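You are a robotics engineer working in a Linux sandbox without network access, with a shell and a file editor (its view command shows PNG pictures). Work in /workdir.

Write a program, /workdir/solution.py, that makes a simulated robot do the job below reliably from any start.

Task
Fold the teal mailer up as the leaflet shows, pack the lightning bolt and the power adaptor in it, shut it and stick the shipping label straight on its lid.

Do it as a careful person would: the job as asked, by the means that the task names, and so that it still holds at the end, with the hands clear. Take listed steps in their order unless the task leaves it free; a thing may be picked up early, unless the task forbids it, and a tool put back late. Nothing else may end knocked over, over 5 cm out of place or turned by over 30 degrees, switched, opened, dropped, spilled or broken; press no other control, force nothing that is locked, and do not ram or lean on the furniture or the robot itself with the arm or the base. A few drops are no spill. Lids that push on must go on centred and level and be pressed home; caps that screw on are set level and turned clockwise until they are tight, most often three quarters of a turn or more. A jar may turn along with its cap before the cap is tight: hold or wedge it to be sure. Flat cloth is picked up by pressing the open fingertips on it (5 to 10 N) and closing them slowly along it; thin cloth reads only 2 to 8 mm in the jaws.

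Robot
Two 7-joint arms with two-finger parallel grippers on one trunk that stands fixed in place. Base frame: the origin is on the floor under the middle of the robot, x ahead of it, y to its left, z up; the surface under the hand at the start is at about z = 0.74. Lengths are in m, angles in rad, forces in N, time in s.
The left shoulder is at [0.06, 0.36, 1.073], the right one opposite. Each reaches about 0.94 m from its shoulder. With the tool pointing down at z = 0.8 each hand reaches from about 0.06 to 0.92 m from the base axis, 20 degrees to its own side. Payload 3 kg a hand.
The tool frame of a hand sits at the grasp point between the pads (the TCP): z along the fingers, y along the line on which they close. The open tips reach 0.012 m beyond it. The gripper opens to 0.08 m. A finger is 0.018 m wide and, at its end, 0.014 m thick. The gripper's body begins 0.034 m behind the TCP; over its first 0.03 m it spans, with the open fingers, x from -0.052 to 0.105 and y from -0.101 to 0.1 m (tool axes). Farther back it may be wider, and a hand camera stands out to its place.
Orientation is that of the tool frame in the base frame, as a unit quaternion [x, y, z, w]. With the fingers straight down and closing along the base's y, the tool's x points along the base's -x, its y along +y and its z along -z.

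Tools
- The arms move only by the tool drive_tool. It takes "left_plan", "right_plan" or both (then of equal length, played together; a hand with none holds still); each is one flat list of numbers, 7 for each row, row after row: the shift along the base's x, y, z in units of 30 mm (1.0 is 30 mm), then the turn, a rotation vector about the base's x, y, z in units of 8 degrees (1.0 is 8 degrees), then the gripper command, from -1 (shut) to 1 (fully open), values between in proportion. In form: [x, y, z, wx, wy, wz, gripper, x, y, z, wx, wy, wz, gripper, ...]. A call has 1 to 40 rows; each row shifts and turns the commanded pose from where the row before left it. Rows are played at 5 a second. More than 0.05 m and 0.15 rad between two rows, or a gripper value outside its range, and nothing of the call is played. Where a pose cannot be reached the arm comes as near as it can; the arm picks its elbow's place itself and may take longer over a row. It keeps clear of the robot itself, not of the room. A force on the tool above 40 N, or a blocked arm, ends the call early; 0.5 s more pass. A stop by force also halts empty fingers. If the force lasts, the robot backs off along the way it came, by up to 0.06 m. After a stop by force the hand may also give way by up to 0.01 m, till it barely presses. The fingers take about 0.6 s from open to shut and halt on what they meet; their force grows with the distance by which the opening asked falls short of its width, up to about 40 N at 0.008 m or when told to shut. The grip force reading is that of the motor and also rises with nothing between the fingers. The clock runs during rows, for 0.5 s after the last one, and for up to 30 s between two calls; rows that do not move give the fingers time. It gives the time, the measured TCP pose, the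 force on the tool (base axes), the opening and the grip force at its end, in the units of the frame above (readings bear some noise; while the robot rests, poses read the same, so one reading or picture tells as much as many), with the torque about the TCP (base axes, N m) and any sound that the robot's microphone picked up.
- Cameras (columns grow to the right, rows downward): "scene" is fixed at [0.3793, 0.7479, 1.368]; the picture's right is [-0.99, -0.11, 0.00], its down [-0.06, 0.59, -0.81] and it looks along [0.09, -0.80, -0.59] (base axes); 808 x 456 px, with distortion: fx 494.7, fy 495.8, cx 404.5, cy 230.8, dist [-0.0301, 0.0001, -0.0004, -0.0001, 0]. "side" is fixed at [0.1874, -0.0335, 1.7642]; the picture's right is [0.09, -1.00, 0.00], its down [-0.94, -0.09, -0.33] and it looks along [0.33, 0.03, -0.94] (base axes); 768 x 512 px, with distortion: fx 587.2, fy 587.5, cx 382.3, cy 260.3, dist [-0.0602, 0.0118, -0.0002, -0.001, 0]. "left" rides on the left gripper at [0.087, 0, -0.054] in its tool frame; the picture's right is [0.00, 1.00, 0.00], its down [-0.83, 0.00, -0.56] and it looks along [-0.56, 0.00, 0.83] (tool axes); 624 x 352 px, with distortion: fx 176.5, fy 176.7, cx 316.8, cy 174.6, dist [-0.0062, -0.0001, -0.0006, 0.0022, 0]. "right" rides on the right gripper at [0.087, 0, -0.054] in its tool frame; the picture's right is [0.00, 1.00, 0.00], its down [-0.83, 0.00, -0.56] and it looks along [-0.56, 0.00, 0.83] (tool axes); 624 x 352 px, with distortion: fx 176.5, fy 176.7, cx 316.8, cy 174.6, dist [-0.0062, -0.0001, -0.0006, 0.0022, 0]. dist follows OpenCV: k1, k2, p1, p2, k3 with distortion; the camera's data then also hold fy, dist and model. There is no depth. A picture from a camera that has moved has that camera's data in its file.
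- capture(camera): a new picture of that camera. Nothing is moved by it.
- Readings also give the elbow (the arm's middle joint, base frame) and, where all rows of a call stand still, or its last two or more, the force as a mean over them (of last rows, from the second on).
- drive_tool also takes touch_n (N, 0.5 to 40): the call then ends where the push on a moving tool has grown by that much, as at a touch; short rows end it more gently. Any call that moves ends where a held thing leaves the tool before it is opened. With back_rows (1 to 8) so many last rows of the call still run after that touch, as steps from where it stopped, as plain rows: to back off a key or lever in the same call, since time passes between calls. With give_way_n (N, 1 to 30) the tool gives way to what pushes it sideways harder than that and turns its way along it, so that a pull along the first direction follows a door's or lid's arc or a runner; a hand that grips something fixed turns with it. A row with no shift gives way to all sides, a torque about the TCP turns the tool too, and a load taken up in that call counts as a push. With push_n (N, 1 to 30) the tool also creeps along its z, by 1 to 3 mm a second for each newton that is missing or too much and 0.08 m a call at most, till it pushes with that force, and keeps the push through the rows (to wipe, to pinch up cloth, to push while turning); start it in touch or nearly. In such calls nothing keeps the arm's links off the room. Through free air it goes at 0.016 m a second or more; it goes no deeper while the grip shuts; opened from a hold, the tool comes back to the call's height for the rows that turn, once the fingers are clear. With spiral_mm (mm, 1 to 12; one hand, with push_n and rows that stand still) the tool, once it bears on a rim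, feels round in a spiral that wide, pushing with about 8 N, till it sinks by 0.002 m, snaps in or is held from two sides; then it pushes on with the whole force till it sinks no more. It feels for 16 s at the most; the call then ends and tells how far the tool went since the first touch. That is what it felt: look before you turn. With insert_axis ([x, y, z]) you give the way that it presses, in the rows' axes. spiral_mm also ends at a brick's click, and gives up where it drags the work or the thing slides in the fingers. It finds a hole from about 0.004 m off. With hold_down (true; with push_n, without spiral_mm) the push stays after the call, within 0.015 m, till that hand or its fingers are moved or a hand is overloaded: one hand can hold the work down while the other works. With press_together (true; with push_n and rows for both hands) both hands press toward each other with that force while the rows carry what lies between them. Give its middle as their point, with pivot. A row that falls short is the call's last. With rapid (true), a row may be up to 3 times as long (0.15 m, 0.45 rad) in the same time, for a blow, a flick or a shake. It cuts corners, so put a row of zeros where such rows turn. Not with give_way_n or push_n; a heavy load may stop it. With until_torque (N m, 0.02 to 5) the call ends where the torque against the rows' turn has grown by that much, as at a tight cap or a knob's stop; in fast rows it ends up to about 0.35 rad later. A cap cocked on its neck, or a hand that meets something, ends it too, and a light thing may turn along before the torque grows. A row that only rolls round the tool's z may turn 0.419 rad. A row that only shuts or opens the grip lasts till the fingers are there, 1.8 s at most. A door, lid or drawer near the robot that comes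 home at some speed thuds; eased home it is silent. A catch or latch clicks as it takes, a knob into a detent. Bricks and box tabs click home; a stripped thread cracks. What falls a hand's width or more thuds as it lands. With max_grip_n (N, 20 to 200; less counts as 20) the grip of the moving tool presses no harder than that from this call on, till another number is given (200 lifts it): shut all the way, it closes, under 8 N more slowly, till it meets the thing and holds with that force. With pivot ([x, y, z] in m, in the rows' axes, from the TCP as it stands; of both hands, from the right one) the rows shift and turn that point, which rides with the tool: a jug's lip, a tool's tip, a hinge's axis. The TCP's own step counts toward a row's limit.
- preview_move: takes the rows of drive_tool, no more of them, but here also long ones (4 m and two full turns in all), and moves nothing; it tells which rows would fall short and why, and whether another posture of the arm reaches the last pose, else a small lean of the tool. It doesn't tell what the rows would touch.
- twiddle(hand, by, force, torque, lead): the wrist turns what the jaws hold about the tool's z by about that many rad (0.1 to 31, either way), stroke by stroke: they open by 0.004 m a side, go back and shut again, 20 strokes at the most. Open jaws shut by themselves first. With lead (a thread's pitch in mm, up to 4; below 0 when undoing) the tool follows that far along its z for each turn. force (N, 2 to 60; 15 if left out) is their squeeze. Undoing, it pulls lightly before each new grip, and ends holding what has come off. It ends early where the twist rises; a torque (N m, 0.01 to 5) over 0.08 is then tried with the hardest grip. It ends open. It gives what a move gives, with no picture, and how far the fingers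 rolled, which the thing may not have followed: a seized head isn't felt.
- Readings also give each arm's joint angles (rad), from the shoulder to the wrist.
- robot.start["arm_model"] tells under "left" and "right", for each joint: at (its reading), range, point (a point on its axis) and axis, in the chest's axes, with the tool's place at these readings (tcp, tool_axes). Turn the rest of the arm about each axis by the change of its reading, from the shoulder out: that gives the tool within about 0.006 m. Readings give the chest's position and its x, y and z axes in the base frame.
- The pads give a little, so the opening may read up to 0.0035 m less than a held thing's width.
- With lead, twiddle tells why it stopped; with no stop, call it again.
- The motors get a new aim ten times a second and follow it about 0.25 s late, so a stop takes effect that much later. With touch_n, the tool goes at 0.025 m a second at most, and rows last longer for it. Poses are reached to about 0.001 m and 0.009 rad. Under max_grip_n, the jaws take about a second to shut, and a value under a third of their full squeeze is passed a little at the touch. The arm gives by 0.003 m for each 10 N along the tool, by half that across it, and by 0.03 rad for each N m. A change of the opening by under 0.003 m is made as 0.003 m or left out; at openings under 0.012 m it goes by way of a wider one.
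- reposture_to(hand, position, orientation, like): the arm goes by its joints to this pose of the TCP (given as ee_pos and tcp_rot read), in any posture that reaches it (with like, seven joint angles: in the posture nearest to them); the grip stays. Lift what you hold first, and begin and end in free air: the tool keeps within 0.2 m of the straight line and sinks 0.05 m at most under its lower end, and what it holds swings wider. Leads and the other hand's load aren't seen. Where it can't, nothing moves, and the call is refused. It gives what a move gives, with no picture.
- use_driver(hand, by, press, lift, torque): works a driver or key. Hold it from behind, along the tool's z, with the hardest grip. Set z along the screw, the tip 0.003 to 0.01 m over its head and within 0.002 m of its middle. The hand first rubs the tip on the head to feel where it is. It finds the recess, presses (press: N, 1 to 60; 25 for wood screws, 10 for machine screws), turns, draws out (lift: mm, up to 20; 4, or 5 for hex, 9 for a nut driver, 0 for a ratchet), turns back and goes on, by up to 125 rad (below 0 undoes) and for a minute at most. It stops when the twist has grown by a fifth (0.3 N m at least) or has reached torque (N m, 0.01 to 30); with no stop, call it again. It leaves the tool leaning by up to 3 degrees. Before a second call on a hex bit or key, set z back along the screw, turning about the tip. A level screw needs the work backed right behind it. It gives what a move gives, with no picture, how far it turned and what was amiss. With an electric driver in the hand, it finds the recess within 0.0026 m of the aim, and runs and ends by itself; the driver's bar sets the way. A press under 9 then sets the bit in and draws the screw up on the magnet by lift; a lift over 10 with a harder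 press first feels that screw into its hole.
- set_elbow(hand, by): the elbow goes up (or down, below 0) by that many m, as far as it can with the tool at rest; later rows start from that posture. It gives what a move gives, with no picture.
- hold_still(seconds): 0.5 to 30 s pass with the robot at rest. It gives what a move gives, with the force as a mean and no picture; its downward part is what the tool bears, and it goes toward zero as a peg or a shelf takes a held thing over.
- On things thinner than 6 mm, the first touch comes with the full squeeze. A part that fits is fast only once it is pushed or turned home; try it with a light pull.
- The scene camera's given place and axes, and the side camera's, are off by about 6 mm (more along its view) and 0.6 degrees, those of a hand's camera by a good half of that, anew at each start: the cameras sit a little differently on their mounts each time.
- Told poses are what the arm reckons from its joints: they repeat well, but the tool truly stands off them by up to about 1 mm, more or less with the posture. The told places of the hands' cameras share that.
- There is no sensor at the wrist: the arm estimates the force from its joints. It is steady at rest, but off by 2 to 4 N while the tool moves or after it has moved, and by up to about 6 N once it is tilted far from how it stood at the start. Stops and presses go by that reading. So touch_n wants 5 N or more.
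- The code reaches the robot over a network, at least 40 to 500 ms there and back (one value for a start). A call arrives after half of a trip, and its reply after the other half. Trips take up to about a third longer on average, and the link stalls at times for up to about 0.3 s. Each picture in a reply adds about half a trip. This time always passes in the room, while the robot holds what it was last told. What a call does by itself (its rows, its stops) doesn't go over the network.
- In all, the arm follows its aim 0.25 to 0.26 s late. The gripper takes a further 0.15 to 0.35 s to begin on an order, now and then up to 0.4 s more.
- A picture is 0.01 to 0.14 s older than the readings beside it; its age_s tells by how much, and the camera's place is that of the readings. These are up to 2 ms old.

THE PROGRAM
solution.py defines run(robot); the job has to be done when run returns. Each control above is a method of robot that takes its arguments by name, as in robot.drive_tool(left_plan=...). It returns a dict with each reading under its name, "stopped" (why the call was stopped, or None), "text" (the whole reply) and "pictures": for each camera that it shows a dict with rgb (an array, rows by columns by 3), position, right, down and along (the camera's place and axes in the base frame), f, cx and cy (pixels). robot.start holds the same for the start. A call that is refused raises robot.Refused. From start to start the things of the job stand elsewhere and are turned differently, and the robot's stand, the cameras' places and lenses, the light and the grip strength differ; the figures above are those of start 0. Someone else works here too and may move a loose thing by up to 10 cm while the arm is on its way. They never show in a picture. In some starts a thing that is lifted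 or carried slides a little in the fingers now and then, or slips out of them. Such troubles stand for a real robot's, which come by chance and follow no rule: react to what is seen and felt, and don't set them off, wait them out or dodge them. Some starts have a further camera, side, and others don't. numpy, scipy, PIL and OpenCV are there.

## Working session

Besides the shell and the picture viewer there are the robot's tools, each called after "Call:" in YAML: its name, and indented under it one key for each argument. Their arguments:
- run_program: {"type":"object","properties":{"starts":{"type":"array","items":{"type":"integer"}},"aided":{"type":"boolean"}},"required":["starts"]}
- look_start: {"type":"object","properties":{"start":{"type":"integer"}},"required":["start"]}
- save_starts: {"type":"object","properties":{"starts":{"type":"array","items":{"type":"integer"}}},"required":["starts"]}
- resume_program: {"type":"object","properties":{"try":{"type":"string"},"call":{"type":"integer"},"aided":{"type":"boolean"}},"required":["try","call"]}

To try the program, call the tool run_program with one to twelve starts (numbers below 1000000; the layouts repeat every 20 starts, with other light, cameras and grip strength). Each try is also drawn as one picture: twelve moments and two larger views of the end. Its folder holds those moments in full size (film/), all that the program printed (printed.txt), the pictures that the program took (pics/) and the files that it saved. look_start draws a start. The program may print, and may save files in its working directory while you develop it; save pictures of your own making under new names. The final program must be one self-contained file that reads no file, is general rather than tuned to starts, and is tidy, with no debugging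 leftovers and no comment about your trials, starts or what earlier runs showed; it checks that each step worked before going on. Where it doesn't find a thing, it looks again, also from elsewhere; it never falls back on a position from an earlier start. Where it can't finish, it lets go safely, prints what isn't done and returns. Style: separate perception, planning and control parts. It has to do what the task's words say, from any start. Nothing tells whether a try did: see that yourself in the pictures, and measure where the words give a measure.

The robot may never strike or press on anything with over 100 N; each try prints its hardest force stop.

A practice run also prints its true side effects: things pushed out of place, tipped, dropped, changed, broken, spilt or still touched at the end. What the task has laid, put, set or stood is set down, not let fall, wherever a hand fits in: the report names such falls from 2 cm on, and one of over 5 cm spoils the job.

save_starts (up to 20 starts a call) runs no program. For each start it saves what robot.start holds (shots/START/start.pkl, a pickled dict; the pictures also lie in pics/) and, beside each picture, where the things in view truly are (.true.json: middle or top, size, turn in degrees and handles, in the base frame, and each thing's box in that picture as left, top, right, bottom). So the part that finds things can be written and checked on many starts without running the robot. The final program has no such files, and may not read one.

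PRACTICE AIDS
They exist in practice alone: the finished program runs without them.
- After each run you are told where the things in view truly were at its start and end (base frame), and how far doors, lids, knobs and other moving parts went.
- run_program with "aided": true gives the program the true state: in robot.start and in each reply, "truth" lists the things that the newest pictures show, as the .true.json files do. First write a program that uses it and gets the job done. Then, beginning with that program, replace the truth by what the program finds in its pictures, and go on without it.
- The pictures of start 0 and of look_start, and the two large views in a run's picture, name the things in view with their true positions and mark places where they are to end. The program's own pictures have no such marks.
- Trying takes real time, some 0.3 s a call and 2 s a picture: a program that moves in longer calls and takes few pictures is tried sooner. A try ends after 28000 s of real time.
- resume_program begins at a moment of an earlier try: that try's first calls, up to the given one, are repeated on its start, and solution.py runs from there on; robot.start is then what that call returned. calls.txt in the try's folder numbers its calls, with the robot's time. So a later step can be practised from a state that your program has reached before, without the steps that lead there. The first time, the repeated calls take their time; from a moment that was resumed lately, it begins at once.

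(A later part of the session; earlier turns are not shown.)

```bash
cd /workdir; cat src/plan.py
```

```text
# ======================================================================================
# Planning: the poses of each step, in the frame of the thing that is worked on.
# A frame's side names the hand on its +x side.
# ======================================================================================

CARRY = 260.0     # how high the sheet's floor hangs while its back crease is begun
SLOPE = -16.0     # how that floor slopes
HANGING = 34.0    # the front crease's angle under the sheet's weight
HELD = 85.0       # the front wall's angle in the hand that holds the box by it
STANDING = 89.0   # the back wall's angle once the sides hold it
NAIL = np.array([-HALF_FINGER, 0, TIP])   # the edge of the shut fingertips, away from the camera

# Rectangles (x0, x1, y0, y1) that the card and the hands need, lower than the goods are tall or than the feeder is.
SHEET = [(-227, 227, -58, 58), (-141, 141, -120, 120), (-135, 135, 120, 222), (-78, 78, 222, 285)]
FRONT_LOW = [(-95, 95, -200, -110)]
FRONT_TALL = [(-75, 130, -170, -90), (5, 50, -245, -90), (-65, 105, -205, -90)]
FLAPS = [(-230, 230, -85, 60), (-150, 150, -160, 200)]
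LEFT_LOW = [(-345, 230, -125, 135)]
RIGHT_LOW = [(-200, 345, -125, 135)]
RIGHT_TALL = [(-400, 400, -40, 20), (-330, 330, -125, 120), (-275, 275, -200, 220)]
BOX_TALL = [(-140, 140, -120, 120)]
INSIDE = [(-75, 75, -48, 48)]

Sites = namedtuple("Sites", "laying left right home")


def watch(side, over, out=185.0, height=330.0, lean=22.0):
    """Beside a point on the table, with the camera looking down and across."""
    return Place((*over[:2], TABLE), -90, side).pose((out, 0, height), 0, (lean, 0), 0, tip=(0, 0, 0))


def lookout(side, number=0):
    """High over the table, with the camera looking down and ahead."""
    x, y = ((390, 230), (520, 400), (580, 160))[number]
    return Pose(np.array([x, -side * y, TABLE + 350]), attitude(180), 0.0)


def aside(side, of):
    return Pose(np.array([420.0, of[1] - side * 480.0, TABLE + 340]), attitude(-side * 90), 0.0)


# ---- room to work

def grid(place, rectangles, pitch=15.0):
    """Points that cover rectangles of a frame."""
    def span(low, high):
        return np.linspace(low, high, 2 + int((high - low) / pitch))

    return place.point([(x, y, 0) for x0, x1, y0, y1 in rectangles for x in span(x0, x1) for y in span(y0, y1)])


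def footprint(item, place, margin=0.0):
    x, y = np.array(item.size) / 2 + margin
    return grid(place, [(-x, x, -y, y)], 10.0)


def gap(points, zones):
    """The least distance from points to zones, each a frame and its rectangles."""
    return min(np.hypot(x - np.clip(x, x0, x1), y - np.clip(y, y0, y1)).min()
               for place, rectangles in zones for x, y in [place.local(points)[:, :2].T] for x0, x1, y0, y1 in rectangles)


def choose_sites(edge, label):
    """Where to work on the mailer: square to the robot, on the table, and just clear of the feeder."""
    def clear(x, rectangles):
        places = [Place((x, 10 + y, TABLE), -90) for y in sorted(range(-250, 290, 10), key=abs)]
        return max(places, key=lambda place: min(gap(feeder, [(place, rectangles)]), 12))

    feeder, x = grid(label, FEEDER), max(475, edge + 75)
    return Sites(clear(min(x, edge + 215), FLAPS), clear(x, FLAPS), clear(x, RIGHT_TALL), clear(x, BOX_TALL))


def room_for_front(sheet, label, edge):
    """The nearest place for the flat sheet at which a hand has room to get at its front edge."""
    feeder = grid(label, FEEDER)
    shifts = sorted(((x, y, 0) for x in range(-60, 41, 10) for y in range(-200, 201, 10)), key=np.linalg.norm)
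    for place in (Place(sheet.origin + shift, sheet.yaw) for shift in shifts):
        on_table = place.origin[0] >= min(sheet.origin[0], edge + 200)
        behind = grid(place, SHEET, 60)[:, 0].max() > max(edge + 465, grid(sheet, SHEET, 60)[:, 0].max())
        if on_table and not behind and gap(feeder, [(place, FRONT_TALL)]) > 8 and (gap(feeder, [(place, SHEET)]) > 8 or not any(place.origin - sheet.origin)):
            return place
    return sheet


def busy_zones(sites, sheet):
    """Where the goods must not lie."""
    return [(sheet, FRONT_LOW + SHEET), (sites.laying, FLAPS), (sites.left, LEFT_LOW), (sites.right, RIGHT_LOW)]


def waiting_places(item, zones, box):
    """Places for an item outside the zones, the nearest to the box first."""
    spots = sorted(((x, y, TABLE) for x in range(340, 800, 20) for y in range(100, 600, 20)),
                   key=lambda spot: np.linalg.norm(spot - box.point((-300, 170, 0))))
    places = (Place(spot, yaw) for spot in spots if gap(np.array([spot]), zones) > 40 for yaw in (0, -45, -90, 45))
    return (place for place in places if gap(footprint(item, place), zones) > 20)


# ---- the front and back walls

def sheet_hold(frame, z, pull=0.0):
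    """One open finger on the sheet's floor."""
    lean = toward(100, 24)
    return frame.pose((0, 24 - pull, z), 100, lean, 40, corner(100, lean, -UP))


def edge_push(frame, y, z):
    """The shut fingertips against the front wall's free edge."""
    return frame.pose((28, y, z), -90, tip=NAIL)


def behind_front(frame, edge, angle):
    """The shut fingertips behind the front wall, whose free edge lay at y = `edge` and which now stands at `angle`.

    At low angles they rise faster than that edge does, or it would jam against them."""
    back = np.interp(angle, (50, 100), (0, 15))
    below = np.interp(angle, (20, 55, 90), (16, 7, 10))
    slope = max(angle, 90 - back)
    y = edge + WALL * (1 - cos(angle)) + below * cos(slope) - MID * sin(angle)
    return frame.pose((28, y, MID + WALL * sin(angle) - below * sin(slope)), -90, (0, -back), tip=NAIL)


def wall_pinch(frame, grasp, angle, width, radius=48.0):
    """The jaws astride the front wall, which stands at `angle`. A grasp is a place along the wall and a heading."""
    point = (grasp[0], -HALF_DEPTH - radius * cos(angle), MID + radius * sin(angle))
    return frame.pose(point, grasp[1], (0, angle - 90), width, tip=(0, 0, 0))


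def carry_path(start, grasp, angle, end):
    """Lifts the sheet by its front wall and swings it round to hang in the frame `end`."""
    first, last = wall_pinch(start, grasp, angle, 0), wall_pinch(end, grasp, HANGING, 0)
    turn = wrap(end.yaw - start.yaw)
    path = [first, shifted(first, 60 * UP)]
    for t in np.linspace(0, 1, 2 + int(abs(turn) / 10)):
        frame = Place(start.origin, start.yaw + turn * t, start.side)
        rot = wall_pinch(frame, grasp, angle + (HANGING - SLOPE - angle) * t, 0).rot
        path.append(Pose(np.array([*(first.pos + (last.pos - first.pos) * t)[:2], TABLE + 340 - 20 * t]), rot, 0.0))
    return path + [last]


def wing_pinch(frame, angle, width, out=0.0):
    """The jaws on a lid wing from the side, with the back crease at `angle`."""
    point = on_panel({"back": angle}, "lid", 116 + out, 193)
    return frame.pose(point, 270 + angle, (90, 0), width, tip=(0, 0, 0))


def flap_hold(frame, z):
    """Both open fingers on a side flap."""
    return frame.pose((203, 0, z), 0, width=80)


def rear(frame, x, y, z, lean):
    return frame.pose((x, y, z), 90, (0, lean))


def wall_push(frame, way, angle, radius=48.0):
    """The shut fingertips on the outside of the back (way 1) or front (way -1) wall, which stands at `angle`."""
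    lean = np.interp(angle, (90, 130), (30, 15)) if way > 0 else 0.0
    off = MID + HALF_FINGER * abs(sin(angle + lean))
    y = HALF_DEPTH + radius * cos(angle) + off * sin(angle)
    return frame.pose((30, way * y, MID + radius * sin(angle) - off * cos(angle)), way * 90, (0, way * lean))


# ---- the ears and the side walls

def wall_hold(frame, width, roll=0.0, edge=141.0):
    """The jaws astride the front wall near its -x end, with the box tipped by `roll` about the line x = -edge."""
    edge = np.array([-edge, 0, 0])
    point = np.array([-64, -HALF_DEPTH - 52 * cos(HELD), MID + 52 * sin(HELD)])
    tipped = spin([0, -roll, 0])
    rot = tipped @ spin([90 - HELD, 0, 0]) @ attitude(180, (-26, 0))
    return frame.pose(edge + tipped @ (point - edge), *heading_and_lean(rot), width, tip=(0, 0, 0))


def ear_push(frame, way, angle, heading, lean, wall, reach=40.0, z=38.0):
    """One open finger on the outside of the back (way 1) or front (way -1) ear, which stands at `angle`."""
    outward = np.array([sin(angle), way * cos(angle), 0])
    along = np.array([cos(angle), -way * sin(angle), 0])
    hinge = np.array([EAR_X, way * (HALF_DEPTH + z * cos(wall)), z])
    facing = np.clip(-4 * outward @ attitude(heading, lean), -1, 1)
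    tip = np.array([facing[0] * HALF_FINGER, way * (80 + FINGER) / 2 + facing[1] * FINGER / 2, TIP])
    return frame.pose(hinge + reach * along + MID * outward, heading, lean, 80, tip)


def back_ear_push(frame, angle, fixed):
    """The hand rolls and leans to get past the lid's wing. The ear pulls its wall in and then out, unless that is `fixed`."""
    keys = np.array([(0, -18, 37, -14, 84, 43), (15, -25, 36, -20, 90, 43), (30, -55, 26, -28, 93, 43),
                     (50, -75, 20, -30, 94, 43), (70, -90, 12, -29, 92, 43), (90, -100, 8, -26, 84, 42),
                     (115, -102, 2, -19, 74, 33), (150, -102, 0, -10, 64, 35)])
    heading, lean_x, lean_y, wall, reach = (np.interp(angle, keys[:, 0], column) for column in keys.T[1:])
    if not fixed:
        return ear_push(frame, 1, angle, heading, (lean_x, lean_y), wall, reach, z=36.0)
    lean_y = min(lean_y, -25) if angle > 50 else lean_y
    return ear_push(frame, 1, angle, heading, (lean_x, lean_y), 88, min(reach, 40), np.interp(angle, (50, 90), (36, 41)))


def back_ear_pinch(frame, wall, width, lift=0.0):
    point = on_panel({"back": wall, "right back ear": 90}, "right back ear", EAR_X + 40, HALF_DEPTH + 44)
    return frame.pose(point + lift * UP, -90, (0, 70 - wall), width, tip=(0, 0, 0))


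def ramp(frame, x, z, heading, lean):
    """The shut fingers as a ramp under the side flap."""
    return frame.pose((x, -8, z), heading, (lean, 0), 0, corner(heading, (lean, 0), (-1, 0, 0)))


def astride(frame, x, z, lean, width):
    """The jaws astride the side wall, placed by the end of the outer finger's pad."""
    return frame.pose((x, np.interp(lean, (8, 26), (4, -8)), z), -90, (lean, 0), width, (0, -width / 2, TIP))


# ---- the goods

def item_grasp(item, place, z, width):
    return place.pose((0, 0, z), item.heading, toward(item.heading, 6), width)


def handy(item, place):
    """An item looks the same turned half round; this is the way that suits the left wrist."""
    return place if abs(wrap(place.yaw + item.heading - 130)) <= 90 else Place(place.origin, place.yaw + 180)


# ---- the lid

def lid_angles(lid, **more):
    """The crease angles of a box whose lid stands at `lid` to the floor."""
    return {"back": STANDING, "lid": lid - STANDING, **{name.replace("_", " "): angle for name, angle in more.items()}}


def rim_press(frame, above, out=0.0):
    """One open finger on the front wall's top edge, toward its -x end."""
    return frame.pose((-50 - out, -HALF_DEPTH - 1, TOP_Z + above), 180, width=80, tip=(0, (80 + FINGER) / 2, TIP))


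def tuck_pinch(frame, tuck, width, out=0.0, lid=92.0):
    """The jaws on the tuck flap from the side."""
    point = on_panel(lid_angles(lid, tuck=tuck), "tuck", 66 + out, LID_END + 45)
    rot = spin([lid - 90 + tuck, 0, 0]) @ attitude(180, (np.interp(tuck, (70, 110), (80, 87)), 0))
    return frame.pose(point, *heading_and_lean(rot), width, tip=(0, 0, 0))


def wing_grasp(frame, wing, heading, width, back_off=0.0, lid=90.0):
    """The tip of the outer finger's pad on the outside of a lid wing."""
    point = on_panel(lid_angles(lid, right_wing=wing), "right wing", WING_X + 33, 187, -MID - back_off)
    return frame.pose(point, heading, toward(heading, 45), width, (-HALF_FINGER, -max(width, CARD) / 2, TIP))


def wing_cage(frame, x, front, gap=0.0):
    """From the side: one finger `gap` behind the lid, the other with its tip at `x`, and `front` before the lid."""
    width = front + MID + gap
    return frame.pose(on_panel(lid_angles(93), "lid", x, 194, front), 180, (80, 0), width, (0, -width / 2, TIP))


def corner_grasp(frame, stage, off=0.0):
    """From above, the jaws across the crease between lid and tuck flap. The stages fold both until the flap is in."""
    keys = np.array([(92, 67, 12, 45), (105, 69, 24, 44), (118, 72, 42, 42), (128, 80, 56, 40), (132, 90, 63, 40),
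                     (135, 100, 68, 40), (140, 113, 72, 40), (148, 114, 72, 39), (157, 114, 72, 37)])
    lid, tuck, on_lid, on_tuck = (np.interp(stage, range(len(keys)), column) for column in keys.T)
    angles = lid_angles(lid, tuck=tuck)
    back = on_panel(angles, "lid", 0, LID_END - on_lid, -MID - off)
    front = on_panel(angles, "tuck", 0, LID_END + on_tuck, -MID - off)
    chord = front - back
    return frame.pose((back + front) / 2, 0, (0, np.degrees(np.arctan2(chord[2], -chord[1]))), np.linalg.norm(chord))


def lid_push(frame, lid, lean, width):
    """The hind finger on the lid, with the other one ahead of it in the air."""
    point = on_panel(lid_angles(lid), "lid", 0, LID_END - 72, -MID)
    return frame.pose(point, 0, (0, lean), width, (0, -width / 2, TIP))


# ---- the label

def label_pinch(frame, y, z, width, heading):
    """From the label's -y end, sloping down, with the fingertips at y and z."""
    return frame.pose((0, y, z), heading, (0, -50), width)


def label_path(feeder, spot, heading):
    """In turn: the ways to the label, off its backing, over the lid, down onto that, and off the label."""
    def path(frame, width, *points):
        return [label_pinch(frame, y, z, width, heading) for y, z in points]

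    return (path(feeder, 54, (-10, 210), (-30, 130), (-60, 42), (-26, 12)),
            path(feeder, 0, (-20, 28), (-8, 53), (0, 78), (0, 110)),
            path(spot, 0, (-8, 110), (-8, 62)),
            path(spot, 0, (-8, 54), (-12, 48), (-19, 36), (-24, 24), (-26, 17)),
            path(spot, 10, (-24, 21), (-44, 21), (-64, 25), (-70, 60)))


def label_dab(frame, x, y, z):
    """The shut fingertips on the label, with the wrist leaning out of the other hand's way."""
    return frame.pose((x, y, z), 90, (0, 15), 0, NAIL * (-1, 1, 1))


# ---- the arms' postures

ELBOW_OUT = np.array([-1.3, 1.35, 1.9, 2.4, -1.0, 1.3, -0.5])    # leaves room between the arms
ELBOW_UP = np.array([0.5, 0.2, 0.2, 2.3, 0.0, 0.8, -0.8])
ELBOW_WIDE = np.array([-0.9, 1.0, 2.0, 2.8, -1.7, 1.5, 0.5])     # lets the tool lean toward the trunk, close to it


class Reach:
    """One arm's kinematics, to choose a posture from which it can follow a path."""

    def __init__(self, start, hand):
        model = start["arm_model"][hand]
        chest = np.array(start["chest position"]) * 1000
        self.hand = hand
        self.at = np.array(model["at"])
        self.low, self.high = np.array(model["range"]).T
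        self.points = np.array(model["point"]) * 1000 + chest
        self.axes = np.array(model["axis"]) / np.linalg.norm(model["axis"], axis=1, keepdims=True)
        self.tcp = np.array(model["tcp"]) * 1000 + chest
        self.tool = np.array(model["tool_axes"]).T

    def forward(self, joints):
        """The tool's place and axes, each joint's place, and the Jacobian."""
        rot, shift, points, axes = np.eye(3), np.zeros(3), [], []
        for point, axis, angle in zip(self.points, self.axes, np.degrees(joints - self.at)):
            points.append(rot @ point + shift)
            axes.append(rot @ axis)
            turn = spin(axis * angle)
            rot, shift = rot @ turn, rot @ (point - turn @ point) + shift
        pos = rot @ self.tcp + shift
        return pos, rot @ self.tool, np.array(points), np.hstack([np.cross(axes, (pos - points) / 300), axes]).T

    def solve(self, pose, joints):
        """The joints nearest to the given ones that reach a pose, and their ease: below 0 if they miss it."""
        for _ in range(25):
            pos, rot, _, jacobian = self.forward(joints)
            error = np.r_[(pose.pos - pos) / 300, Rotation.from_matrix(pose.rot @ rot.T).as_rotvec()]
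            if np.abs(error).max() < 2e-3:
                room = np.clip(np.minimum(joints - self.low, self.high - joints) / 0.4, 0, 1)
                return joints, np.linalg.svd(jacobian * room, compute_uv=False)[-1]
            change = jacobian.T @ np.linalg.solve(jacobian @ jacobian.T + 1e-3 * np.eye(6), error)
            joints = np.clip(joints + change / max(1, np.abs(change).max() / 0.3), self.low, self.high)
        return joints, -np.abs(error).max()

    def swivel(self, joints):
        """How far the elbow stands out from straight up, round the line from shoulder to wrist."""
        points = self.forward(joints)[2]
        line = (points[4] - points[0]) / np.linalg.norm(points[4] - points[0])
        up, elbow = UP - line * line[2], points[3] - points[0]
        return np.degrees(np.arctan2(SIDE[self.hand] * elbow @ np.cross(line, up), elbow @ up))

    def follow(self, path, joints):
        """The joints at a path's end, and the least ease on the way. An elbow turned in or down counts against it."""
        least = np.inf
        for pose in stepped(self.hand, path, 50.0, 12.0):
            joints, ease = self.solve(pose, joints)
            least = min(least, ease - 0.01 * max(0, abs(self.swivel(joints) - 45) - 65))
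            if least < -0.05:
                break
        return joints, least

    def postures(self, path, swivel=75.0):
        """Ratings and joints at a path's first pose, the best for following that path first."""
        seeds = np.random.default_rng(0).uniform(self.low, self.high, (60, 7)) * (0.8, 0.8, 0.8, 0, 0.8, 0.6, 0.8) + (0, 0, 0, 2.3, 0, 0, 0)
        rated = []
        for seed in (ELBOW_OUT, ELBOW_UP, ELBOW_WIDE, *seeds):
            joints, ease = self.solve(path[0], seed)
            if ease > 0.05 and all(np.abs(joints - other).max() > 0.25 for _, other in rated):
                rated.append((min(self.follow(path, joints)[1], 0.2) - 0.001 * abs(self.swivel(joints) - swivel), joints))
        return sorted(rated, key=lambda pair: -pair[0])
```

```bash
cd /workdir; cat src/geo.py src/card.py src/ctl.py
```

```text
import re
import time
from collections import namedtuple

import cv2
import numpy as np
from scipy.ndimage import map_coordinates
from scipy.spatial.transform import Rotation

# ======================================================================================
# Geometry. Lengths are in mm and angles in degrees; only the Arms class speaks metres.
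# ======================================================================================

TIP = 12.2          # fingertips, beyond the TCP
HALF_FINGER = 8.7   # half a finger's width
FINGER = 14.0       # a finger's thickness at its end
UP = np.array([0.0, 0.0, 1.0])
HAND = {1: "right", -1: "left"}
SIDE = {"right": 1, "left": -1}
MIDDLE_HEADING = {"left": 125.0, "right": -125.0}   # the middle of each wrist's roll

Pose = namedtuple("Pose", "pos rot width")


def sin(angle):
    return np.sin(np.radians(angle))


def cos(angle):
    return np.cos(np.radians(angle))


def wrap(angle, middle=0.0):
    return (angle - middle + 180.0) % 360.0 - 180.0 + middle


def toward(heading, amount=1.0):
    return np.array([cos(heading), sin(heading)]) * amount


def spin(vector):
    """The rotation matrix of a rotation vector given in degrees."""
    return cv2.Rodrigues(np.radians(np.asarray(vector, float)))[0]


def attitude(heading, lean=(0.0, 0.0)):
    """The tool pointing down with its camera toward `heading`, then its wrist leant toward +x and +y."""
    upright = np.array([[cos(heading), sin(heading), 0], [sin(heading), -cos(heading), 0], [0, 0, -1]])
    return spin([-lean[1], lean[0], 0]) @ upright


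def heading_and_lean(rot):
    """The inverse of attitude()."""
    wrist = -rot[:, 2]
    flat = np.hypot(wrist[0], wrist[1])
    lean = wrist[:2] / max(flat, 1e-9) * np.degrees(np.arctan2(flat, wrist[2]))
    upright = spin([lean[1], -lean[0], 0]) @ rot
    return np.degrees(np.arctan2(upright[1, 0], upright[0, 0])), lean


def corner(heading, lean, direction, width=0.0):
    """The corner of the fingertips (tool axes) that stands out farthest in a direction."""
    signs = np.sign(np.round(np.asarray(direction, float) @ attitude(heading, lean), 6))
    return np.array([signs[0] * HALF_FINGER, signs[1] * (width / 2 + FINGER), TIP])


class Place:
    """A frame on the table. With side -1 its x is mirrored, so that one plan serves either hand."""

    def __init__(self, origin, yaw, side=1, pitch=0.0, roll=0.0):
        self.origin = np.array(origin, float)
        self.yaw, self.side, self.pitch, self.roll = float(yaw), side, pitch, roll
        self.axes = Rotation.from_euler("ZXY", [yaw, pitch, roll], degrees=True).as_matrix() @ np.diag([side, 1.0, 1.0])

    def mirrored(self, side):
        return Place(self.origin, self.yaw, side, self.pitch, self.roll)

    def point(self, local):
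        return self.origin + np.asarray(local, float) @ self.axes.T

    def local(self, point):
        return (np.asarray(point, float) - self.origin) @ self.axes

    def pose(self, point, heading, lean=(0.0, 0.0), width=0.0, tip=(0.0, 0.0, TIP)):
        """The pose that puts the tool's point `tip` (tool axes) at `point`."""
        rot = attitude(heading, lean)
        pos = np.asarray(point, float) - rot @ np.asarray(tip, float)
        return Pose(self.point(pos), self.axes @ rot @ np.diag([1.0, self.side, 1.0]), width)


def shifted(pose, by, width=None):
    return Pose(pose.pos + np.asarray(by, float), pose.rot, pose.width if width is None else width)


def opened(pose, width):
    return pose._replace(width=width)


def backed(pose, by):
    """A pose drawn back along its tool."""
    return shifted(pose, -by * pose.rot[:, 2])


def raised(pose, height):
    """A pose lifted to at least a height."""
    return shifted(pose, max(0.0, height - pose.pos[2]) * UP)


def between(hand, start, end, step, turn):
    """Poses from start to end, rolling the wrist the way that its range allows."""
    (h0, lean0), (h1, lean1) = heading_and_lean(start.rot), heading_and_lean(end.rot)
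    h0, h1 = wrap(h0, MIDDLE_HEADING[hand]), wrap(h1, MIDDLE_HEADING[hand])
    if abs(wrap(h1 - h0)) < 20:
        h1 = h0 + wrap(h1 - h0)
    angle = np.hypot(h1 - h0, np.linalg.norm(lean1 - lean0))
    count = max(1, int(np.ceil(max(np.linalg.norm(end.pos - start.pos) / step, angle / turn) - 1e-6)))
    return [Pose(start.pos + (end.pos - start.pos) * t,
                 attitude(h0 + (h1 - h0) * t, lean0 + (lean1 - lean0) * t),
                 start.width + (end.width - start.width) * t)
            for t in np.arange(1, count + 1) / count]


def stepped(hand, path, step, turn):
    """A path cut into short steps. A number in the path sets the step length from there on."""
    poses = [path[0]]
    for item in path[1:]:
        if isinstance(item, Pose):
            poses += between(hand, poses[-1], item, step, turn)
        else:
            step = item
    return poses


# ======================================================================================
# The mailer. Its frame: the middle of its floor, y toward the lid, z up from the table.
# ======================================================================================

TABLE = 740.0
CARD = 3.0
MID = CARD / 2
HALF_DEPTH = 56.3     # front and back creases
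EAR_X = 90.0
SIDE_X = 93.2
WALL = 63.1           # every wall's height, crease to crease
TOP_Z = MID + WALL
LID_END = 229.1       # the crease between lid and tuck flap
WING_X = 82.0

Panel = namedtuple("Panel", "parent hinge outward outline")


def both_ways(half):
    return half + [(-x, y) for x, y in reversed(half)]


def flat_panels():
    panels = {
        "floor": Panel(None, None, None, both_ways([(93.2, -56.3), (93.2, 56.3)])),
        "front": Panel("floor", (0, -56.3), (0, -1), both_ways([(90, -56.3), (90, -119.3), (10.5, -119.3), (6, -110)])),
        "back": Panel("floor", (0, 56.3), (0, 1), both_ways([(90, 56.3), (90, 119.4)])),
        "lid": Panel("back", (0, 119.4), (0, 1), both_ways([(82, 119.4), (82, 229.1)])),
        "tuck": Panel("lid", (0, 229.1), (0, 1), both_ways([(77.5, 229.1), (76, 266), (71, 279), (59, 285)])),
    }
    ear = [(90, 59), (141.3, 60), (141.3, 101.5), (116, 115), (90, 117)]
    for side, name in HAND.items():
        def add(part, parent, hinge, outline):
            panels[f"{name} {part}"] = Panel(parent, (side * hinge, 0), (side, 0), [(side * x, y) for x, y in outline])

        add("front ear", "front", EAR_X, [(x, -y) for x, y in ear])
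        add("back ear", "back", EAR_X, ear)
        add("wing", "lid", WING_X, [(82, 121), (97, 125), (112, 136), (125, 152), (135.2, 169), (135.2, 203), (82, 222)])
        add("outer", "floor", SIDE_X, [(93.2, -57.5), (156.3, -57.5), (156.3, 57.5), (93.2, 57.5)])
        add("top", f"{name} outer", 156.3, [(156.3, -54), (163, -54), (163, 54), (156.3, 54)])
        add("inner", f"{name} top", 163, [(163, -53.5), (222.7, -50.7), (222.7, 50.7), (163, 53.5)])
    return panels


PANELS = flat_panels()


def fold(angles):
    """For each panel, the rotation and shift that take it from the flat sheet to the given crease angles."""
    placed = {"floor": (np.eye(3), np.zeros(3))}
    for name, panel in PANELS.items():
        if panel.parent:
            rot, shift = placed[panel.parent]
            hinge = np.array([*panel.hinge, MID])
            own = spin(np.array([panel.outward[1], -panel.outward[0], 0]) * angles.get(name, 0.0))
            placed[name] = rot @ own, rot @ (hinge - own @ hinge) + shift
    return placed


def on_panel(angles, name, x, y, off=0.0):
    """Where a point of the flat sheet, `off` above its middle plane, lies once folded."""
    rot, shift = fold(angles)[name]
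    return rot @ np.array([x, y, MID + off]) + shift



# The other things. An item is gripped at `heading`, and goes to `spot` in the box, turned by `turn`.
Item = namedtuple("Item", "name size heading width grip_z spot turn")
BOLT = Item("lightning bolt", (120.0, 50.0), -153.0, 38.0, 6.0, (-20.0, 2.0), 45.0)
ADAPTOR = Item("power adaptor", (66.0, 38.0), 180.0, 38.0, 10.0, (40.0, -5.0), 90.0)
ITEMS = (BOLT, ADAPTOR)
LABEL = "shipping label"
MAILER = "teal mailer"
FEEDER = [(-60, 60, -20.5, 97.5), (-30, 30, -45, 0)]   # its body and the label's free end, in the label's frame
FEEDER_HEIGHT = 75.0


# ======================================================================================
# Control: the arms
# ======================================================================================

class Trouble(Exception):
    """A step did not go as planned."""


class Arms:
    """Plays lists of poses, and keeps the pose that each hand was last told."""

    def __init__(self, robot):
        self.robot = robot
        self.reply = robot.start
        self.reach = {hand: Reach(robot.start, hand) for hand in SIDE}
        self.told = {hand: self.measured(hand) for hand in SIDE}
        self.clicks = 0

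    def measured(self, hand):
        return Pose(np.array(self.reply[hand + "_ee_pos"]) * 1000,
                    Rotation.from_quat(self.reply[hand + "_tcp_rot"]).as_matrix(),
                    min(self.reply[hand + "_grip_width"] * 1000, 80.0))

    def force(self, hand):
        return np.array(self.reply[hand + "_contact_force"])

    def joints(self, hand):
        return np.array(self.reply[hand + "_joint angles"])

    def settle(self, hand):
        """Takes the measured pose for the told one, after a call that chose its own way."""
        self.told[hand] = opened(self.measured(hand), self.told[hand].width)

    def astray(self, hand):
        there, told = self.measured(hand), self.told[hand]
        return np.linalg.norm(there.pos - told.pos) > 14 or Rotation.from_matrix(there.rot @ told.rot.T).magnitude() > 0.1

    @staticmethod
    def rows(poses):
        rows = []
        for a, b in zip(poses, poses[1:]):
            turn = np.degrees(Rotation.from_matrix(b.rot @ a.rot.T).as_rotvec())
            rows += [*(b.pos - a.pos) / 30, *turn / 8, np.clip(b.width / 40 - 1, -1, 1)]
        return [float(value) for value in rows]

    def move(self, paths, step=45.0, turn=7.5, loose=False, **options):
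        """Plays a path for one hand or for both, and returns why it did not get to the end, or None.

        With `loose`, the jaws only guide the work, so the path goes on when they lose touch with it."""
        tracks = {hand: stepped(hand, [self.told[hand], *path], step, turn) for hand, path in paths.items()}
        count = max(len(track) for track in tracks.values())
        for track in tracks.values():
            track += [track[-1]] * (count - len(track))
        done = 0
        while done < count - 1:
            parts = {hand: [self.told[hand]] + track[done + 1:done + 41] for hand, track in tracks.items()}
            self.reply = self.robot.drive_tool(**{hand + "_plan": self.rows(part) for hand, part in parts.items()}, **options)
            text, stopped = self.reply["text"], self.reply["stopped"]
            self.clicks += sum(line.count("click") for line in text.splitlines() if "heard" in line)
            self.told.update({hand: part[-1] for hand, part in parts.items()})
            if not stopped and "push_n" not in options and any(map(self.astray, parts)):
                stopped = "a hand fell short of its pose"
            for hand in parts:
                if stopped or "push_n" in options or hand + " hand out of reach" in text:
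                    self.settle(hand)
            row = re.search(r"row (\d+).*left the tool", stopped or "")
            if stopped and not (loose and row):
                return stopped
            done += max(1, int(row.group(1)) - 1) if stopped else 40
        return None

    def go_both(self, paths, **options):
        """Plays paths that have to run through."""
        stopped = self.move(paths, **options)
        if stopped:
            raise Trouble(stopped.split(";")[0])

    def go(self, hand, *path, **options):
        self.go_both({hand: path}, **options)

    def wait(self, seconds):
        self.reply = self.robot.hold_still(seconds=seconds)

    def bring(self, goals):
        """Takes hands to poses high in the air, each into the posture nearest to the joints given with it."""
        paths, flights = {}, {}
        for hand, (pose, like) in goals.items():
            reach, here = self.reach[hand], self.told[hand]
            wanted = reach.solve(pose, like)[0]
            path = [raised(here, TABLE + 260), pose]
            joints, ease = reach.follow([here, *path], self.joints(hand))
            if ease < 0.05 or np.abs(joints - wanted).max() > 0.4:
                path, flights[hand] = [opened(raised(here, TABLE + 320), pose.width)], (pose, wanted)
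            paths[hand] = path
        self.move(paths)
        for hand, (pose, wanted) in flights.items():
            self.reply = self.robot.reposture_to(hand=hand, position=(pose.pos / 1000).tolist(), like=wanted.tolist(),
                                                 orientation=Rotation.from_matrix(pose.rot).as_quat().tolist())
            self.settle(hand)
        short = {hand: [pose] for hand, (pose, _) in goals.items() if np.linalg.norm(self.told[hand].pos - pose.pos) > 10}
        if short:
            self.go_both(short)

    def ready(self, paths, choice=0, swivel=75.0):
        """Brings hands to the starts of their paths, in postures from which they can follow them."""
        goals = {}
        for hand, path in paths.items():
            rated = self.reach[hand].postures(path, swivel)
            if not rated:
                raise Trouble(f"the {hand} arm cannot get there")
            good = [joints for rating, joints in rated if rating > 0] or [rated[0][1]]
            goals[hand] = path[0], good[choice % len(good)]
        self.bring(goals)

    def grip(self, hand, width):
        """Sets the opening, and returns what it then reads."""
        self.move({hand: [opened(self.told[hand], width)] * 2})
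        return self.measured(hand).width

    def pinch(self, hand, what):
        if not 1.5 < self.grip(hand, 0) < 5:
            raise Trouble(what + " is not between the jaws")

    def touch(self, hand, by):
        """Feels along `by`, and tells whether the tool met something."""
        return bool(self.move({hand: [shifted(self.told[hand], by)]}, step=1.0, touch_n=5))

    def press(self, hand, force, rows=6, width=None):
        """Pushes along the tool with a steady force, while the jaws go to `width`."""
        pose = self.told[hand] if width is None else opened(self.told[hand], width)
        self.move({hand: [pose] * rows}, push_n=force, loose=True)

    def hold_down(self, hand, force=18.0):
        """From just above the work, presses it onto the table until the hand is moved again."""
        for _ in range(3):
            stopped = self.move({hand: [self.told[hand]] * 8}, push_n=force, hold_down=True, insert_axis=[0, 0, -1])
            if not stopped and self.force(hand)[2] > force / 2:
                return
        raise Trouble(f"the {hand} hand finds nothing to press on")

    def let_up(self, hand, by=25.0):
        self.move({hand: [shifted(self.told[hand], by * UP)] * 2}, step=6.0, loose=True)
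        self.settle(hand)

    def withdraw(self):
        """Lets go with both hands, and draws them back the way they point."""
        for hand in SIDE:
            self.settle(hand)
        for hand in SIDE:
            if self.told[hand].pos[2] < TABLE + 250:
                self.move({hand: [opened(backed(self.told[hand], 2), min(80, self.measured(hand).width + 12))] * 4}, loose=True)
                self.move({hand: [backed(self.told[hand], 30), 40.0, backed(self.told[hand], 100)]}, step=10, loose=True)
```

```bash
cd /workdir; cat src/see.py src/dev.py src/m1.py; cat p.sh
```

```text
# ======================================================================================
# Perception: models of the things are fitted to the outlines in the hands' pictures.
# A thing's state is a dict of x, y, z, yaw, pitch and roll, and for the mailer its creases.
# ======================================================================================

WOOD = np.array([170.0, 140.0, 102.0])   # every picture is balanced so that the table has this colour
ON_TABLE = {"x": 30.0, "y": 30.0, "yaw": 10.0}   # how far a thing on the table may be off a guess


def excess(a, b):
    return (a - b) / (a + b + 20)


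# For each colour, the test that its pixels pass and a level that falls at its edges.
COLOURS = {
    "teal": lambda r, g, b: (excess(g, r) > 0.12, g - r),
    "yellow": lambda r, g, b: ((excess(g, b) > 0.33) & (excess(g, r) > -0.14), g - 1.5 * b),
    "grey": lambda r, g, b: ((abs(r - b) < 0.08 * (r + b) + 14) & (abs(g - r) < 0.06 * (g + r) + 9), -g),
    "white": lambda r, g, b: ((b > 165) & (r > 165), b),
    "wood": lambda r, g, b: ((abs(excess(r, g) - 0.09) < 0.05) & (abs(excess(r, b) - 0.24) < 0.08) & (r > 70), r - b),
}


def place_of(state):
    return Place((state["x"], state["y"], state["z"]), state["yaw"], 1, state.get("pitch", 0.0), state.get("roll", 0.0))


def state_of(place):
    return dict(zip("xyz", place.origin), yaw=place.yaw, pitch=place.pitch, roll=place.roll)


def signed_area(polygon):
    x, y = np.asarray(polygon, float).T[:2]
    return (x @ np.roll(y, -1) - y @ np.roll(x, -1)) / 2


def level_face(outline, z):
    """An outline at a height, anticlockwise from above."""
    face = np.array([(x, y, z) for x, y in outline], float)
    return face if signed_area(face) > 0 else face[::-1]


def prism(outline, low, high):
    top, foot = level_face(outline, high), level_face(outline, low)
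    return [top] + [np.array([top[i], top[i - 1], foot[i - 1], foot[i]]) for i in range(len(top))]


def rectangle(x0, x1, y0, y1):
    return [(x0, y0), (x1, y0), (x1, y1), (x0, y1)]


class Shape:
    """Faces of one colour, each anticlockwise from outside. A mailer's faces ride on its panels."""

    def __init__(self, colour, faces, panels=None):
        self.colour, self.faces, self.panels = colour, faces, panels
        self.rings = np.split(np.arange(sum(map(len, faces))), np.cumsum([len(face) for face in faces])[:-1])

    def corners(self, state):
        faces = self.faces
        if self.panels:
            placed = fold(state)
            faces = [face @ placed[name][0].T + placed[name][1] for name, face in zip(self.panels, faces)]
        return place_of(state).point(np.vstack(faces))


def bolt_faces():
    """Two zigzags of tube, each the other turned half round."""
    faces, line = [], np.array([(-55.0, -6.0), (0.5, 19.5), (4.0, 6.2), (50.0, 12.6)])
    for a, b in [*zip(line, line[1:]), *zip(-line, -line[1:])]:
        across = np.array([a[1] - b[1], b[0] - a[0]]) * 2.8 / np.linalg.norm(b - a)
        faces += prism([a - across, b - across, b + across, a + across], 5.0, 16.0)
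    return faces


SHAPES = {
    MAILER: Shape("teal", [level_face(panel.outline, z)[::way] for z, way in ((CARD, 1), (0, -1)) for panel in PANELS.values()],
                  2 * list(PANELS)),
    BOLT.name: Shape("yellow", bolt_faces()),
    ADAPTOR.name: Shape("grey", prism(both_ways([(30, -18.8), (32.7, -16), (32.7, 16), (30, 18.8)]), 1.3, 20.7)),
    LABEL: Shape("white", [level_face(rectangle(-30, 30, -45, 45), 0.0)]),
    "feeder": Shape("grey", prism(rectangle(*FEEDER[0]), -FEEDER_HEIGHT, 0.0)),
}


class View:
    """One picture. `mount` is how far its camera sits off its told place: a shift and a turn in its own axes."""

    def __init__(self, picture, mount):
        self.mount = mount
        self.position = np.array(picture["position"]) * 1000
        self.axes = np.array([picture["right"], picture["down"], picture["along"]])
        self.focal = np.array([picture["f"], picture.get("fy", picture["f"])])
        self.centre = np.array([picture["cx"], picture["cy"]])
        self.distortion = np.array(picture.get("dist", [0.0] * 5), float)
        rgb = np.asarray(picture["rgb"], np.float32)
        r, g, b = rgb.transpose(2, 0, 1)
        wood = (r > 90) & (0.72 * r < g) & (g < 0.92 * r) & (0.48 * r < b) & (b < 0.72 * r)
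        self.rgb = rgb * (WOOD / np.median(rgb[wood], axis=0)).astype(np.float32) if wood.sum() > 2000 else rgb
        self.size = np.array(r.shape[::-1])
        self.layers = {}

    def layer(self, colour):
        """The pixels of a colour, with specks and print closed, and its level."""
        if colour not in self.layers:
            mask, level = COLOURS[colour](*self.rgb.transpose(2, 0, 1))
            self.layers[colour] = cv2.morphologyEx(mask.astype(np.float32), cv2.MORPH_CLOSE, np.ones((3, 3))), level
        return self.layers[colour]

    def mounted(self):
        return self.position + self.mount[:3] @ self.axes, spin(self.mount[3:]) @ self.axes

    def project(self, points):
        position, axes = self.mounted()
        seen = (points - position) @ axes.T
        x, y = (seen[:, :2] / np.maximum(seen[:, 2:], 5.0)).T
        k1, k2, p1, p2, k3 = self.distortion
        r = x * x + y * y
        near = np.minimum(r, 6.0)
        swell, fade = 1 + near * (k1 + near * (k2 + near * k3)), near / np.maximum(r, 1e-9)
        bent = np.c_[x * swell + fade * (2 * p1 * x * y + p2 * (r + 2 * x * x)),
                     y * swell + fade * (p1 * (r + 2 * y * y) + 2 * p2 * x * y)]
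        return bent * self.focal + self.centre

    def ground(self, pixels, z):
        """Where the rays through pixels meet the level z; far off for those that never do."""
        position, axes = self.mounted()
        flat = cv2.undistortPoints(((pixels - self.centre) / self.focal)[:, None], np.eye(3), self.distortion)[:, 0]
        rays = np.c_[flat, np.ones(len(flat))] @ axes
        return position + rays * ((z - position[2]) / np.minimum(rays[:, 2:], -1e-3))

    def shows(self, colour, points):
        return sample(self.layer(colour)[0], self.project(points)) > 0.5

    def silhouette(self, shape, corners):
        """The pixels that a shape covers, and those of its faces that are turned to the camera."""
        pixels, cover = self.project(corners), np.zeros(self.size[::-1], np.uint8)
        rings = [ring for ring in shape.rings if signed_area(pixels[ring]) < 0]
        for ring in rings:
            cv2.fillPoly(cover, [np.round(pixels[ring] * 16).astype(np.int32)], 1, shift=4)
        return cover, rings


def sample(image, pixels):
    """An image's values at an array of pixel positions; zero outside it."""
    return map_coordinates(image, np.moveaxis(pixels[..., ::-1], -1, 0), order=1)


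class Outline:
    """Points along a shape's outline in one view, each with the nearest edge of its colour across that outline."""

    def __init__(self, view, shape, corners, reach):
        self.view = view
        cover, rings = view.silhouette(shape, corners)
        sides = np.array([(a, b) for ring in rings for a, b in zip(ring, np.roll(ring, -1))], int).reshape(-1, 2)
        pixels = view.project(corners)
        counts = np.clip(np.linalg.norm(pixels[sides[:, 0]] - pixels[sides[:, 1]], axis=1) / 3, 1, 30).astype(int)
        self.ends = np.repeat(sides, counts, axis=0)
        self.parts = np.array([(i + 0.5) / count for count in counts for i in range(count)])[:, None]
        points = self.points(corners)
        along = self.points(corners, 0.01) - points
        normals = np.c_[-along[:, 1], along[:, 0]] / (np.linalg.norm(along, axis=1, keepdims=True) + 1e-9)
        cover = cover.astype(np.float32)
        keep = (sample(cover, points + 2.5 * normals) < 0.3) & (sample(cover, points - normals) > 0.5)
        keep &= ((points > 4) & (points < view.size - 5)).all(axis=1)
        self.ends, self.parts, self.normals, points = self.ends[keep], self.parts[keep], normals[keep], points[keep]

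        steps = np.arange(-reach - 3, reach + 3.1, 0.5)
        mask, level = (sample(image, points[:, None] + steps[:, None] * self.normals[:, None]) for image in view.layer(shape.colour))
        leaving = (mask[:, 3:-9] - mask[:, 9:-3]) * (1 - 0.5 * (steps[6:-6] / reach) ** 2)
        window = leaving.argmax(axis=1)[:, None] + np.arange(1, 11)
        fall = np.maximum(np.take_along_axis(level[:, :-1] - level[:, 1:], window, axis=1), 0) ** 2 + 1e-6
        self.edges = points + self.normals * ((steps[window] + 0.25) * fall).sum(axis=1, keepdims=True) / fall.sum(axis=1, keepdims=True)
        self.found = leaving.max(axis=1) > 0.3

    def points(self, corners, further=0.0):
        start, end = corners[self.ends[:, 0]], corners[self.ends[:, 1]]
        return self.view.project(start + (end - start) * (self.parts + further))

    def misses(self, corners):
        """How many pixels each point lies off its edge."""
        return ((self.points(corners) - self.edges) * self.normals).sum(axis=1)[self.found]


def overlap(shape, state, views):
    """How many more of the pixels that a shape covers have its colour than have not."""
    corners = shape.corners(state)
    return sum((2 * view.layer(shape.colour)[0][view.silhouette(shape, corners)[0] > 0] - 1).sum() for view in views)


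def search(shape, state, spreads, views):
    """A rough fit: changes one value at a time, by ever smaller steps, while the overlap grows."""
    best = overlap(shape, state, views)
    for scale in (1.0, 0.5, 0.25, 0.12):
        for _ in range(6):
            before = best
            for name, spread in spreads.items():
                for way in (scale, -scale):
                    trial = {**state, name: state.get(name, 0.0) + way * spread}
                    score = overlap(shape, trial, views)
                    if score > best:
                        best, state = score, trial
            if best == before:
                break
    return state


def refine(shape, state, spreads, views, mounts=()):
    """A fine fit to the edges, which also adjusts the given cameras' mounts.

    `spreads` tells which values are free and how far they may be off. The result's "support"
    is the share of the outline that lies on an edge."""
    state = {**dict.fromkeys(spreads, 0.0), **state}
    knobs = [(state, name, spread, state[name]) for name, spread in spreads.items()]
    knobs += [(mount, i, spread, 0.0) for mount in mounts for i, spread in enumerate([3.0] * 3 + [0.3] * 3)]

    def misses():
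        corners = shape.corners(state)
        return np.concatenate([outline.misses(corners) for outline in outlines])

    for reach, tolerance in ((8, 4.0), (5, 2.0), (3, 1.0), (3, 0.6), (3, 0.6)):
        outlines = [Outline(view, shape, shape.corners(state), reach) for view in views]
        miss, slopes = misses(), []
        for values, key, spread, _ in knobs:
            values[key] += 0.01 * spread
            slopes.append((misses() - miss) / 0.01)
            values[key] -= 0.01 * spread
        slopes, change = np.array(slopes).T, np.zeros(len(knobs))
        strayed = np.array([(values[key] - first) / spread for values, key, spread, first in knobs])
        for _ in range(4):
            weighted = slopes.T / (1 + ((miss + slopes @ change) / tolerance) ** 2) ** 2 * 0.3
            change = -np.linalg.solve(weighted @ slopes + np.eye(len(knobs)), weighted @ miss + strayed)
        for (values, key, spread, _), amount in zip(knobs, change):
            values[key] += amount * spread
    state["support"] = (abs(misses()) < 1.2).sum() / max(20, sum(len(outline.found) for outline in outlines))
    return state


def best_fit(shape, guesses, spreads, views):
    """The best fit near any of the guessed states."""
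    starts = [*guesses, *(search(shape, guess, spreads, views) for guess in guesses)]
    return max((refine(shape, start, spreads, views) for start in starts), key=lambda fit: overlap(shape, fit, views))


def discover(shape, state, views):
    """Looks for a thing at every patch of its colour and about its size that lies within the arms' reach."""
    def middle(mask):
        return view.ground(np.argwhere(mask)[::3, ::-1], state["z"])[:, :2].mean(axis=0)

    def centred(yaw):
        guess = {**state, "x": centre[0], "y": centre[1], "yaw": yaw}
        for _ in range(2):
            cover = view.silhouette(shape, shape.corners(guess))[0]
            if cover.any():
                guess.update(zip("xy", (guess["x"], guess["y"]) + centre - middle(cover)))
        return guess

    fits, tried = [{**state, "support": 0.0}], []
    for view in views:
        _, labels, stats, _ = cv2.connectedComponentsWithStats(view.layer(shape.colour)[0].astype(np.uint8))
        for label in np.flatnonzero(stats[1:, cv2.CC_STAT_AREA] > 25) + 1:
            centre = middle(labels == label)
            if not (100 < centre[0] < 1000 and abs(centre[1]) < 750) or any(np.linalg.norm(centre - old) < 10 for old in tried):
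                continue
            if 0.25 < stats[label, cv2.CC_STAT_AREA] / (1 + view.silhouette(shape, shape.corners(centred(0)))[0].sum()) < 2.5:
                tried.append(centre)
                turns = sorted(map(centred, range(-180, 180, 15)), key=lambda turn: -overlap(shape, turn, views))
                fits += [refine(shape, search(shape, turn, ON_TABLE, views), ON_TABLE, views) for turn in turns[:3]]
    return max(fits, key=lambda fit: fit["support"])


def toward_feeder(label, views):
    """The label's state, turned half round if need be so that its +y end lies on the feeder."""
    return max((label, {**label, "yaw": label["yaw"] + 180}), key=lambda state: overlap(SHAPES["feeder"], state, views))


def bare(points, views):
    """Which points of the table show nothing but table in some view."""
    return np.any([view.shows("wood", points) for view in views], axis=0)


def table_edge(views):
    """The x of the table's near edge."""
    xs = np.arange(100.0, 650.0, 2.0)
    lines = [bare(np.c_[xs, np.full((len(xs), 2), (y, TABLE))], views) for y in range(-400, 401, 40)]
    return float(np.percentile([xs[np.argmax(np.convolve(line, np.ones(6), "valid"))] for line in lines], 25))


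class Eyes:
    """The hands' cameras."""

    def __init__(self, robot):
        self.robot = robot
        self.mounts = {hand: np.zeros(6) for hand in SIDE}

    def views(self, *hands):
        self.robot.hold_still(seconds=0.5)
        return [View(self.robot.capture(camera=hand)["pictures"][hand], self.mounts[hand]) for hand in hands or SIDE]

    def calibrate(self, sheet, views):
        """Finds how the cameras sit on their mounts, from views of the flat sheet. Returns the sheet's state."""
        for mount in self.mounts.values():
            mount[:] = 0
        for _ in range(2):
            sheet = refine(SHAPES[MAILER], sheet, ON_TABLE, views, self.mounts.values())
        return sheet


np.set_printoptions(precision=1, suppress=True, linewidth=250)
import pickle
NAMES={'front wall':'front','back wall':'back','lid':'lid','tuck flap':'tuck'}
for _s in('left','right'): NAMES.update({f'{_s} front ear':f'{_s} front ear',f'{_s} back ear':f'{_s} back ear',f'{_s} outer wall':f'{_s} outer',f'{_s} wall top':f'{_s} top',f'{_s} inner wall':f'{_s} inner',f'{_s} lid wing':f'{_s} wing'})
TRUTH={}; LOG=[]; LOOKS=[]; LASTDBG=[]
def take(r):
    for t in r.get('truth',[]): TRUTH[t['name'].replace('teal mailer ','')]=t
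def true_angles(): return {v:TRUTH[k]['now'] for k,v in NAMES.items() if k in TRUTH}
def true_place(n,z=TABLE):
    t=TRUTH[n]; return Place([t['centre'][0]*1000,t['centre'][1]*1000,z],t['yaw'])
def dbg(job,name,*hands):
    a=job.arms; B=job.box or Place([0,0,0],0); out=f"{a.reply['clock']:.0f} #{len(LOG)} {name}:"
    for h in hands:
        p=a.measured(h); out+=f" {h[0]}{B.local(p.pos)} w{p.width:.1f} F{a.force(h)@B.axes} J{a.joints(h)}"
    m=TRUTH.get('teal mailer')
    if m and hands: out+=f" box{B.local(np.array(m['centre'])*1000).round()} {m['yaw']:.0f}/{m['tilt']}"
    out+=''.join(' <'+l[:40]+'>' for l in a.reply['text'].split('\n') if 'heard' in l)
    if hands: out+=' '+' '.join(f"{''.join(w[0] for w in n.split())}={v:.0f}" for n,v in sorted(true_angles().items()) if abs(v)>1.5)
    open('dbg.txt','a').write(out+'\n'); LASTDBG[:]=LASTDBG[-1:]+[out]
class Spy:
    def __init__(s,robot): s.robot=robot; LOG.append(('start',{},{x:v for x,v in robot.start.items() if x not in('pictures','truth')})); take(robot.start)
    def __getattr__(s,n):
        f=getattr(s.robot,n)
        if not callable(f) or n in('Refused',): return f
        def g(**k):
            t=time.time(); r=f(**k); take(r); LOG.append((n,k,{'real':time.time()-t,**{x:v for x,v in r.items() if x not in('pictures','truth')}})); return r
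        return g
def why(r):
    return ' | '.join(l for l in r['text'].split('\n') if not l.startswith(('left_','right_','chest','clock')) or 'joint' in l)[:700]
FIRST,LAST=0,99
def run(robot):
    job=Job(Spy(robot))
    try:
        if FIRST==0: job.survey()
        else:
            job.eyes.shoot('resume',('side','scene')); job.box=true_place('teal mailer'); job.angles=true_angles(); job.places=job.eyes.places(); job.site=job.box
        for i,(name,step) in enumerate(job.steps()):
            if not FIRST<=i<=LAST: continue
            dbg(job,f'==== {i} {name} box {job.box.origin} {job.box.yaw}','left','right')
            n=len(LOG); step()
            if len(LOG)>n: job.look('after '+name); job.places=job.eyes.places()
        dbg(job,'end','left','right')
    except (Trouble,robot.Refused) as e:
        print('TROUBLE',name,e); dbg(job,'TROUBLE '+str(e)+why(job.arms.reply),'left','right')
    finally:
        pickle.dump(LOG,open('log.pkl','wb')); pickle.dump(LOOKS,open('looks.pkl','wb'))
#!/bin/bash
cd /workdir; cat ${1:-$(ls -d runs/* | tail -1)}/dbg.txt | cut -c1-${2:-220}
```

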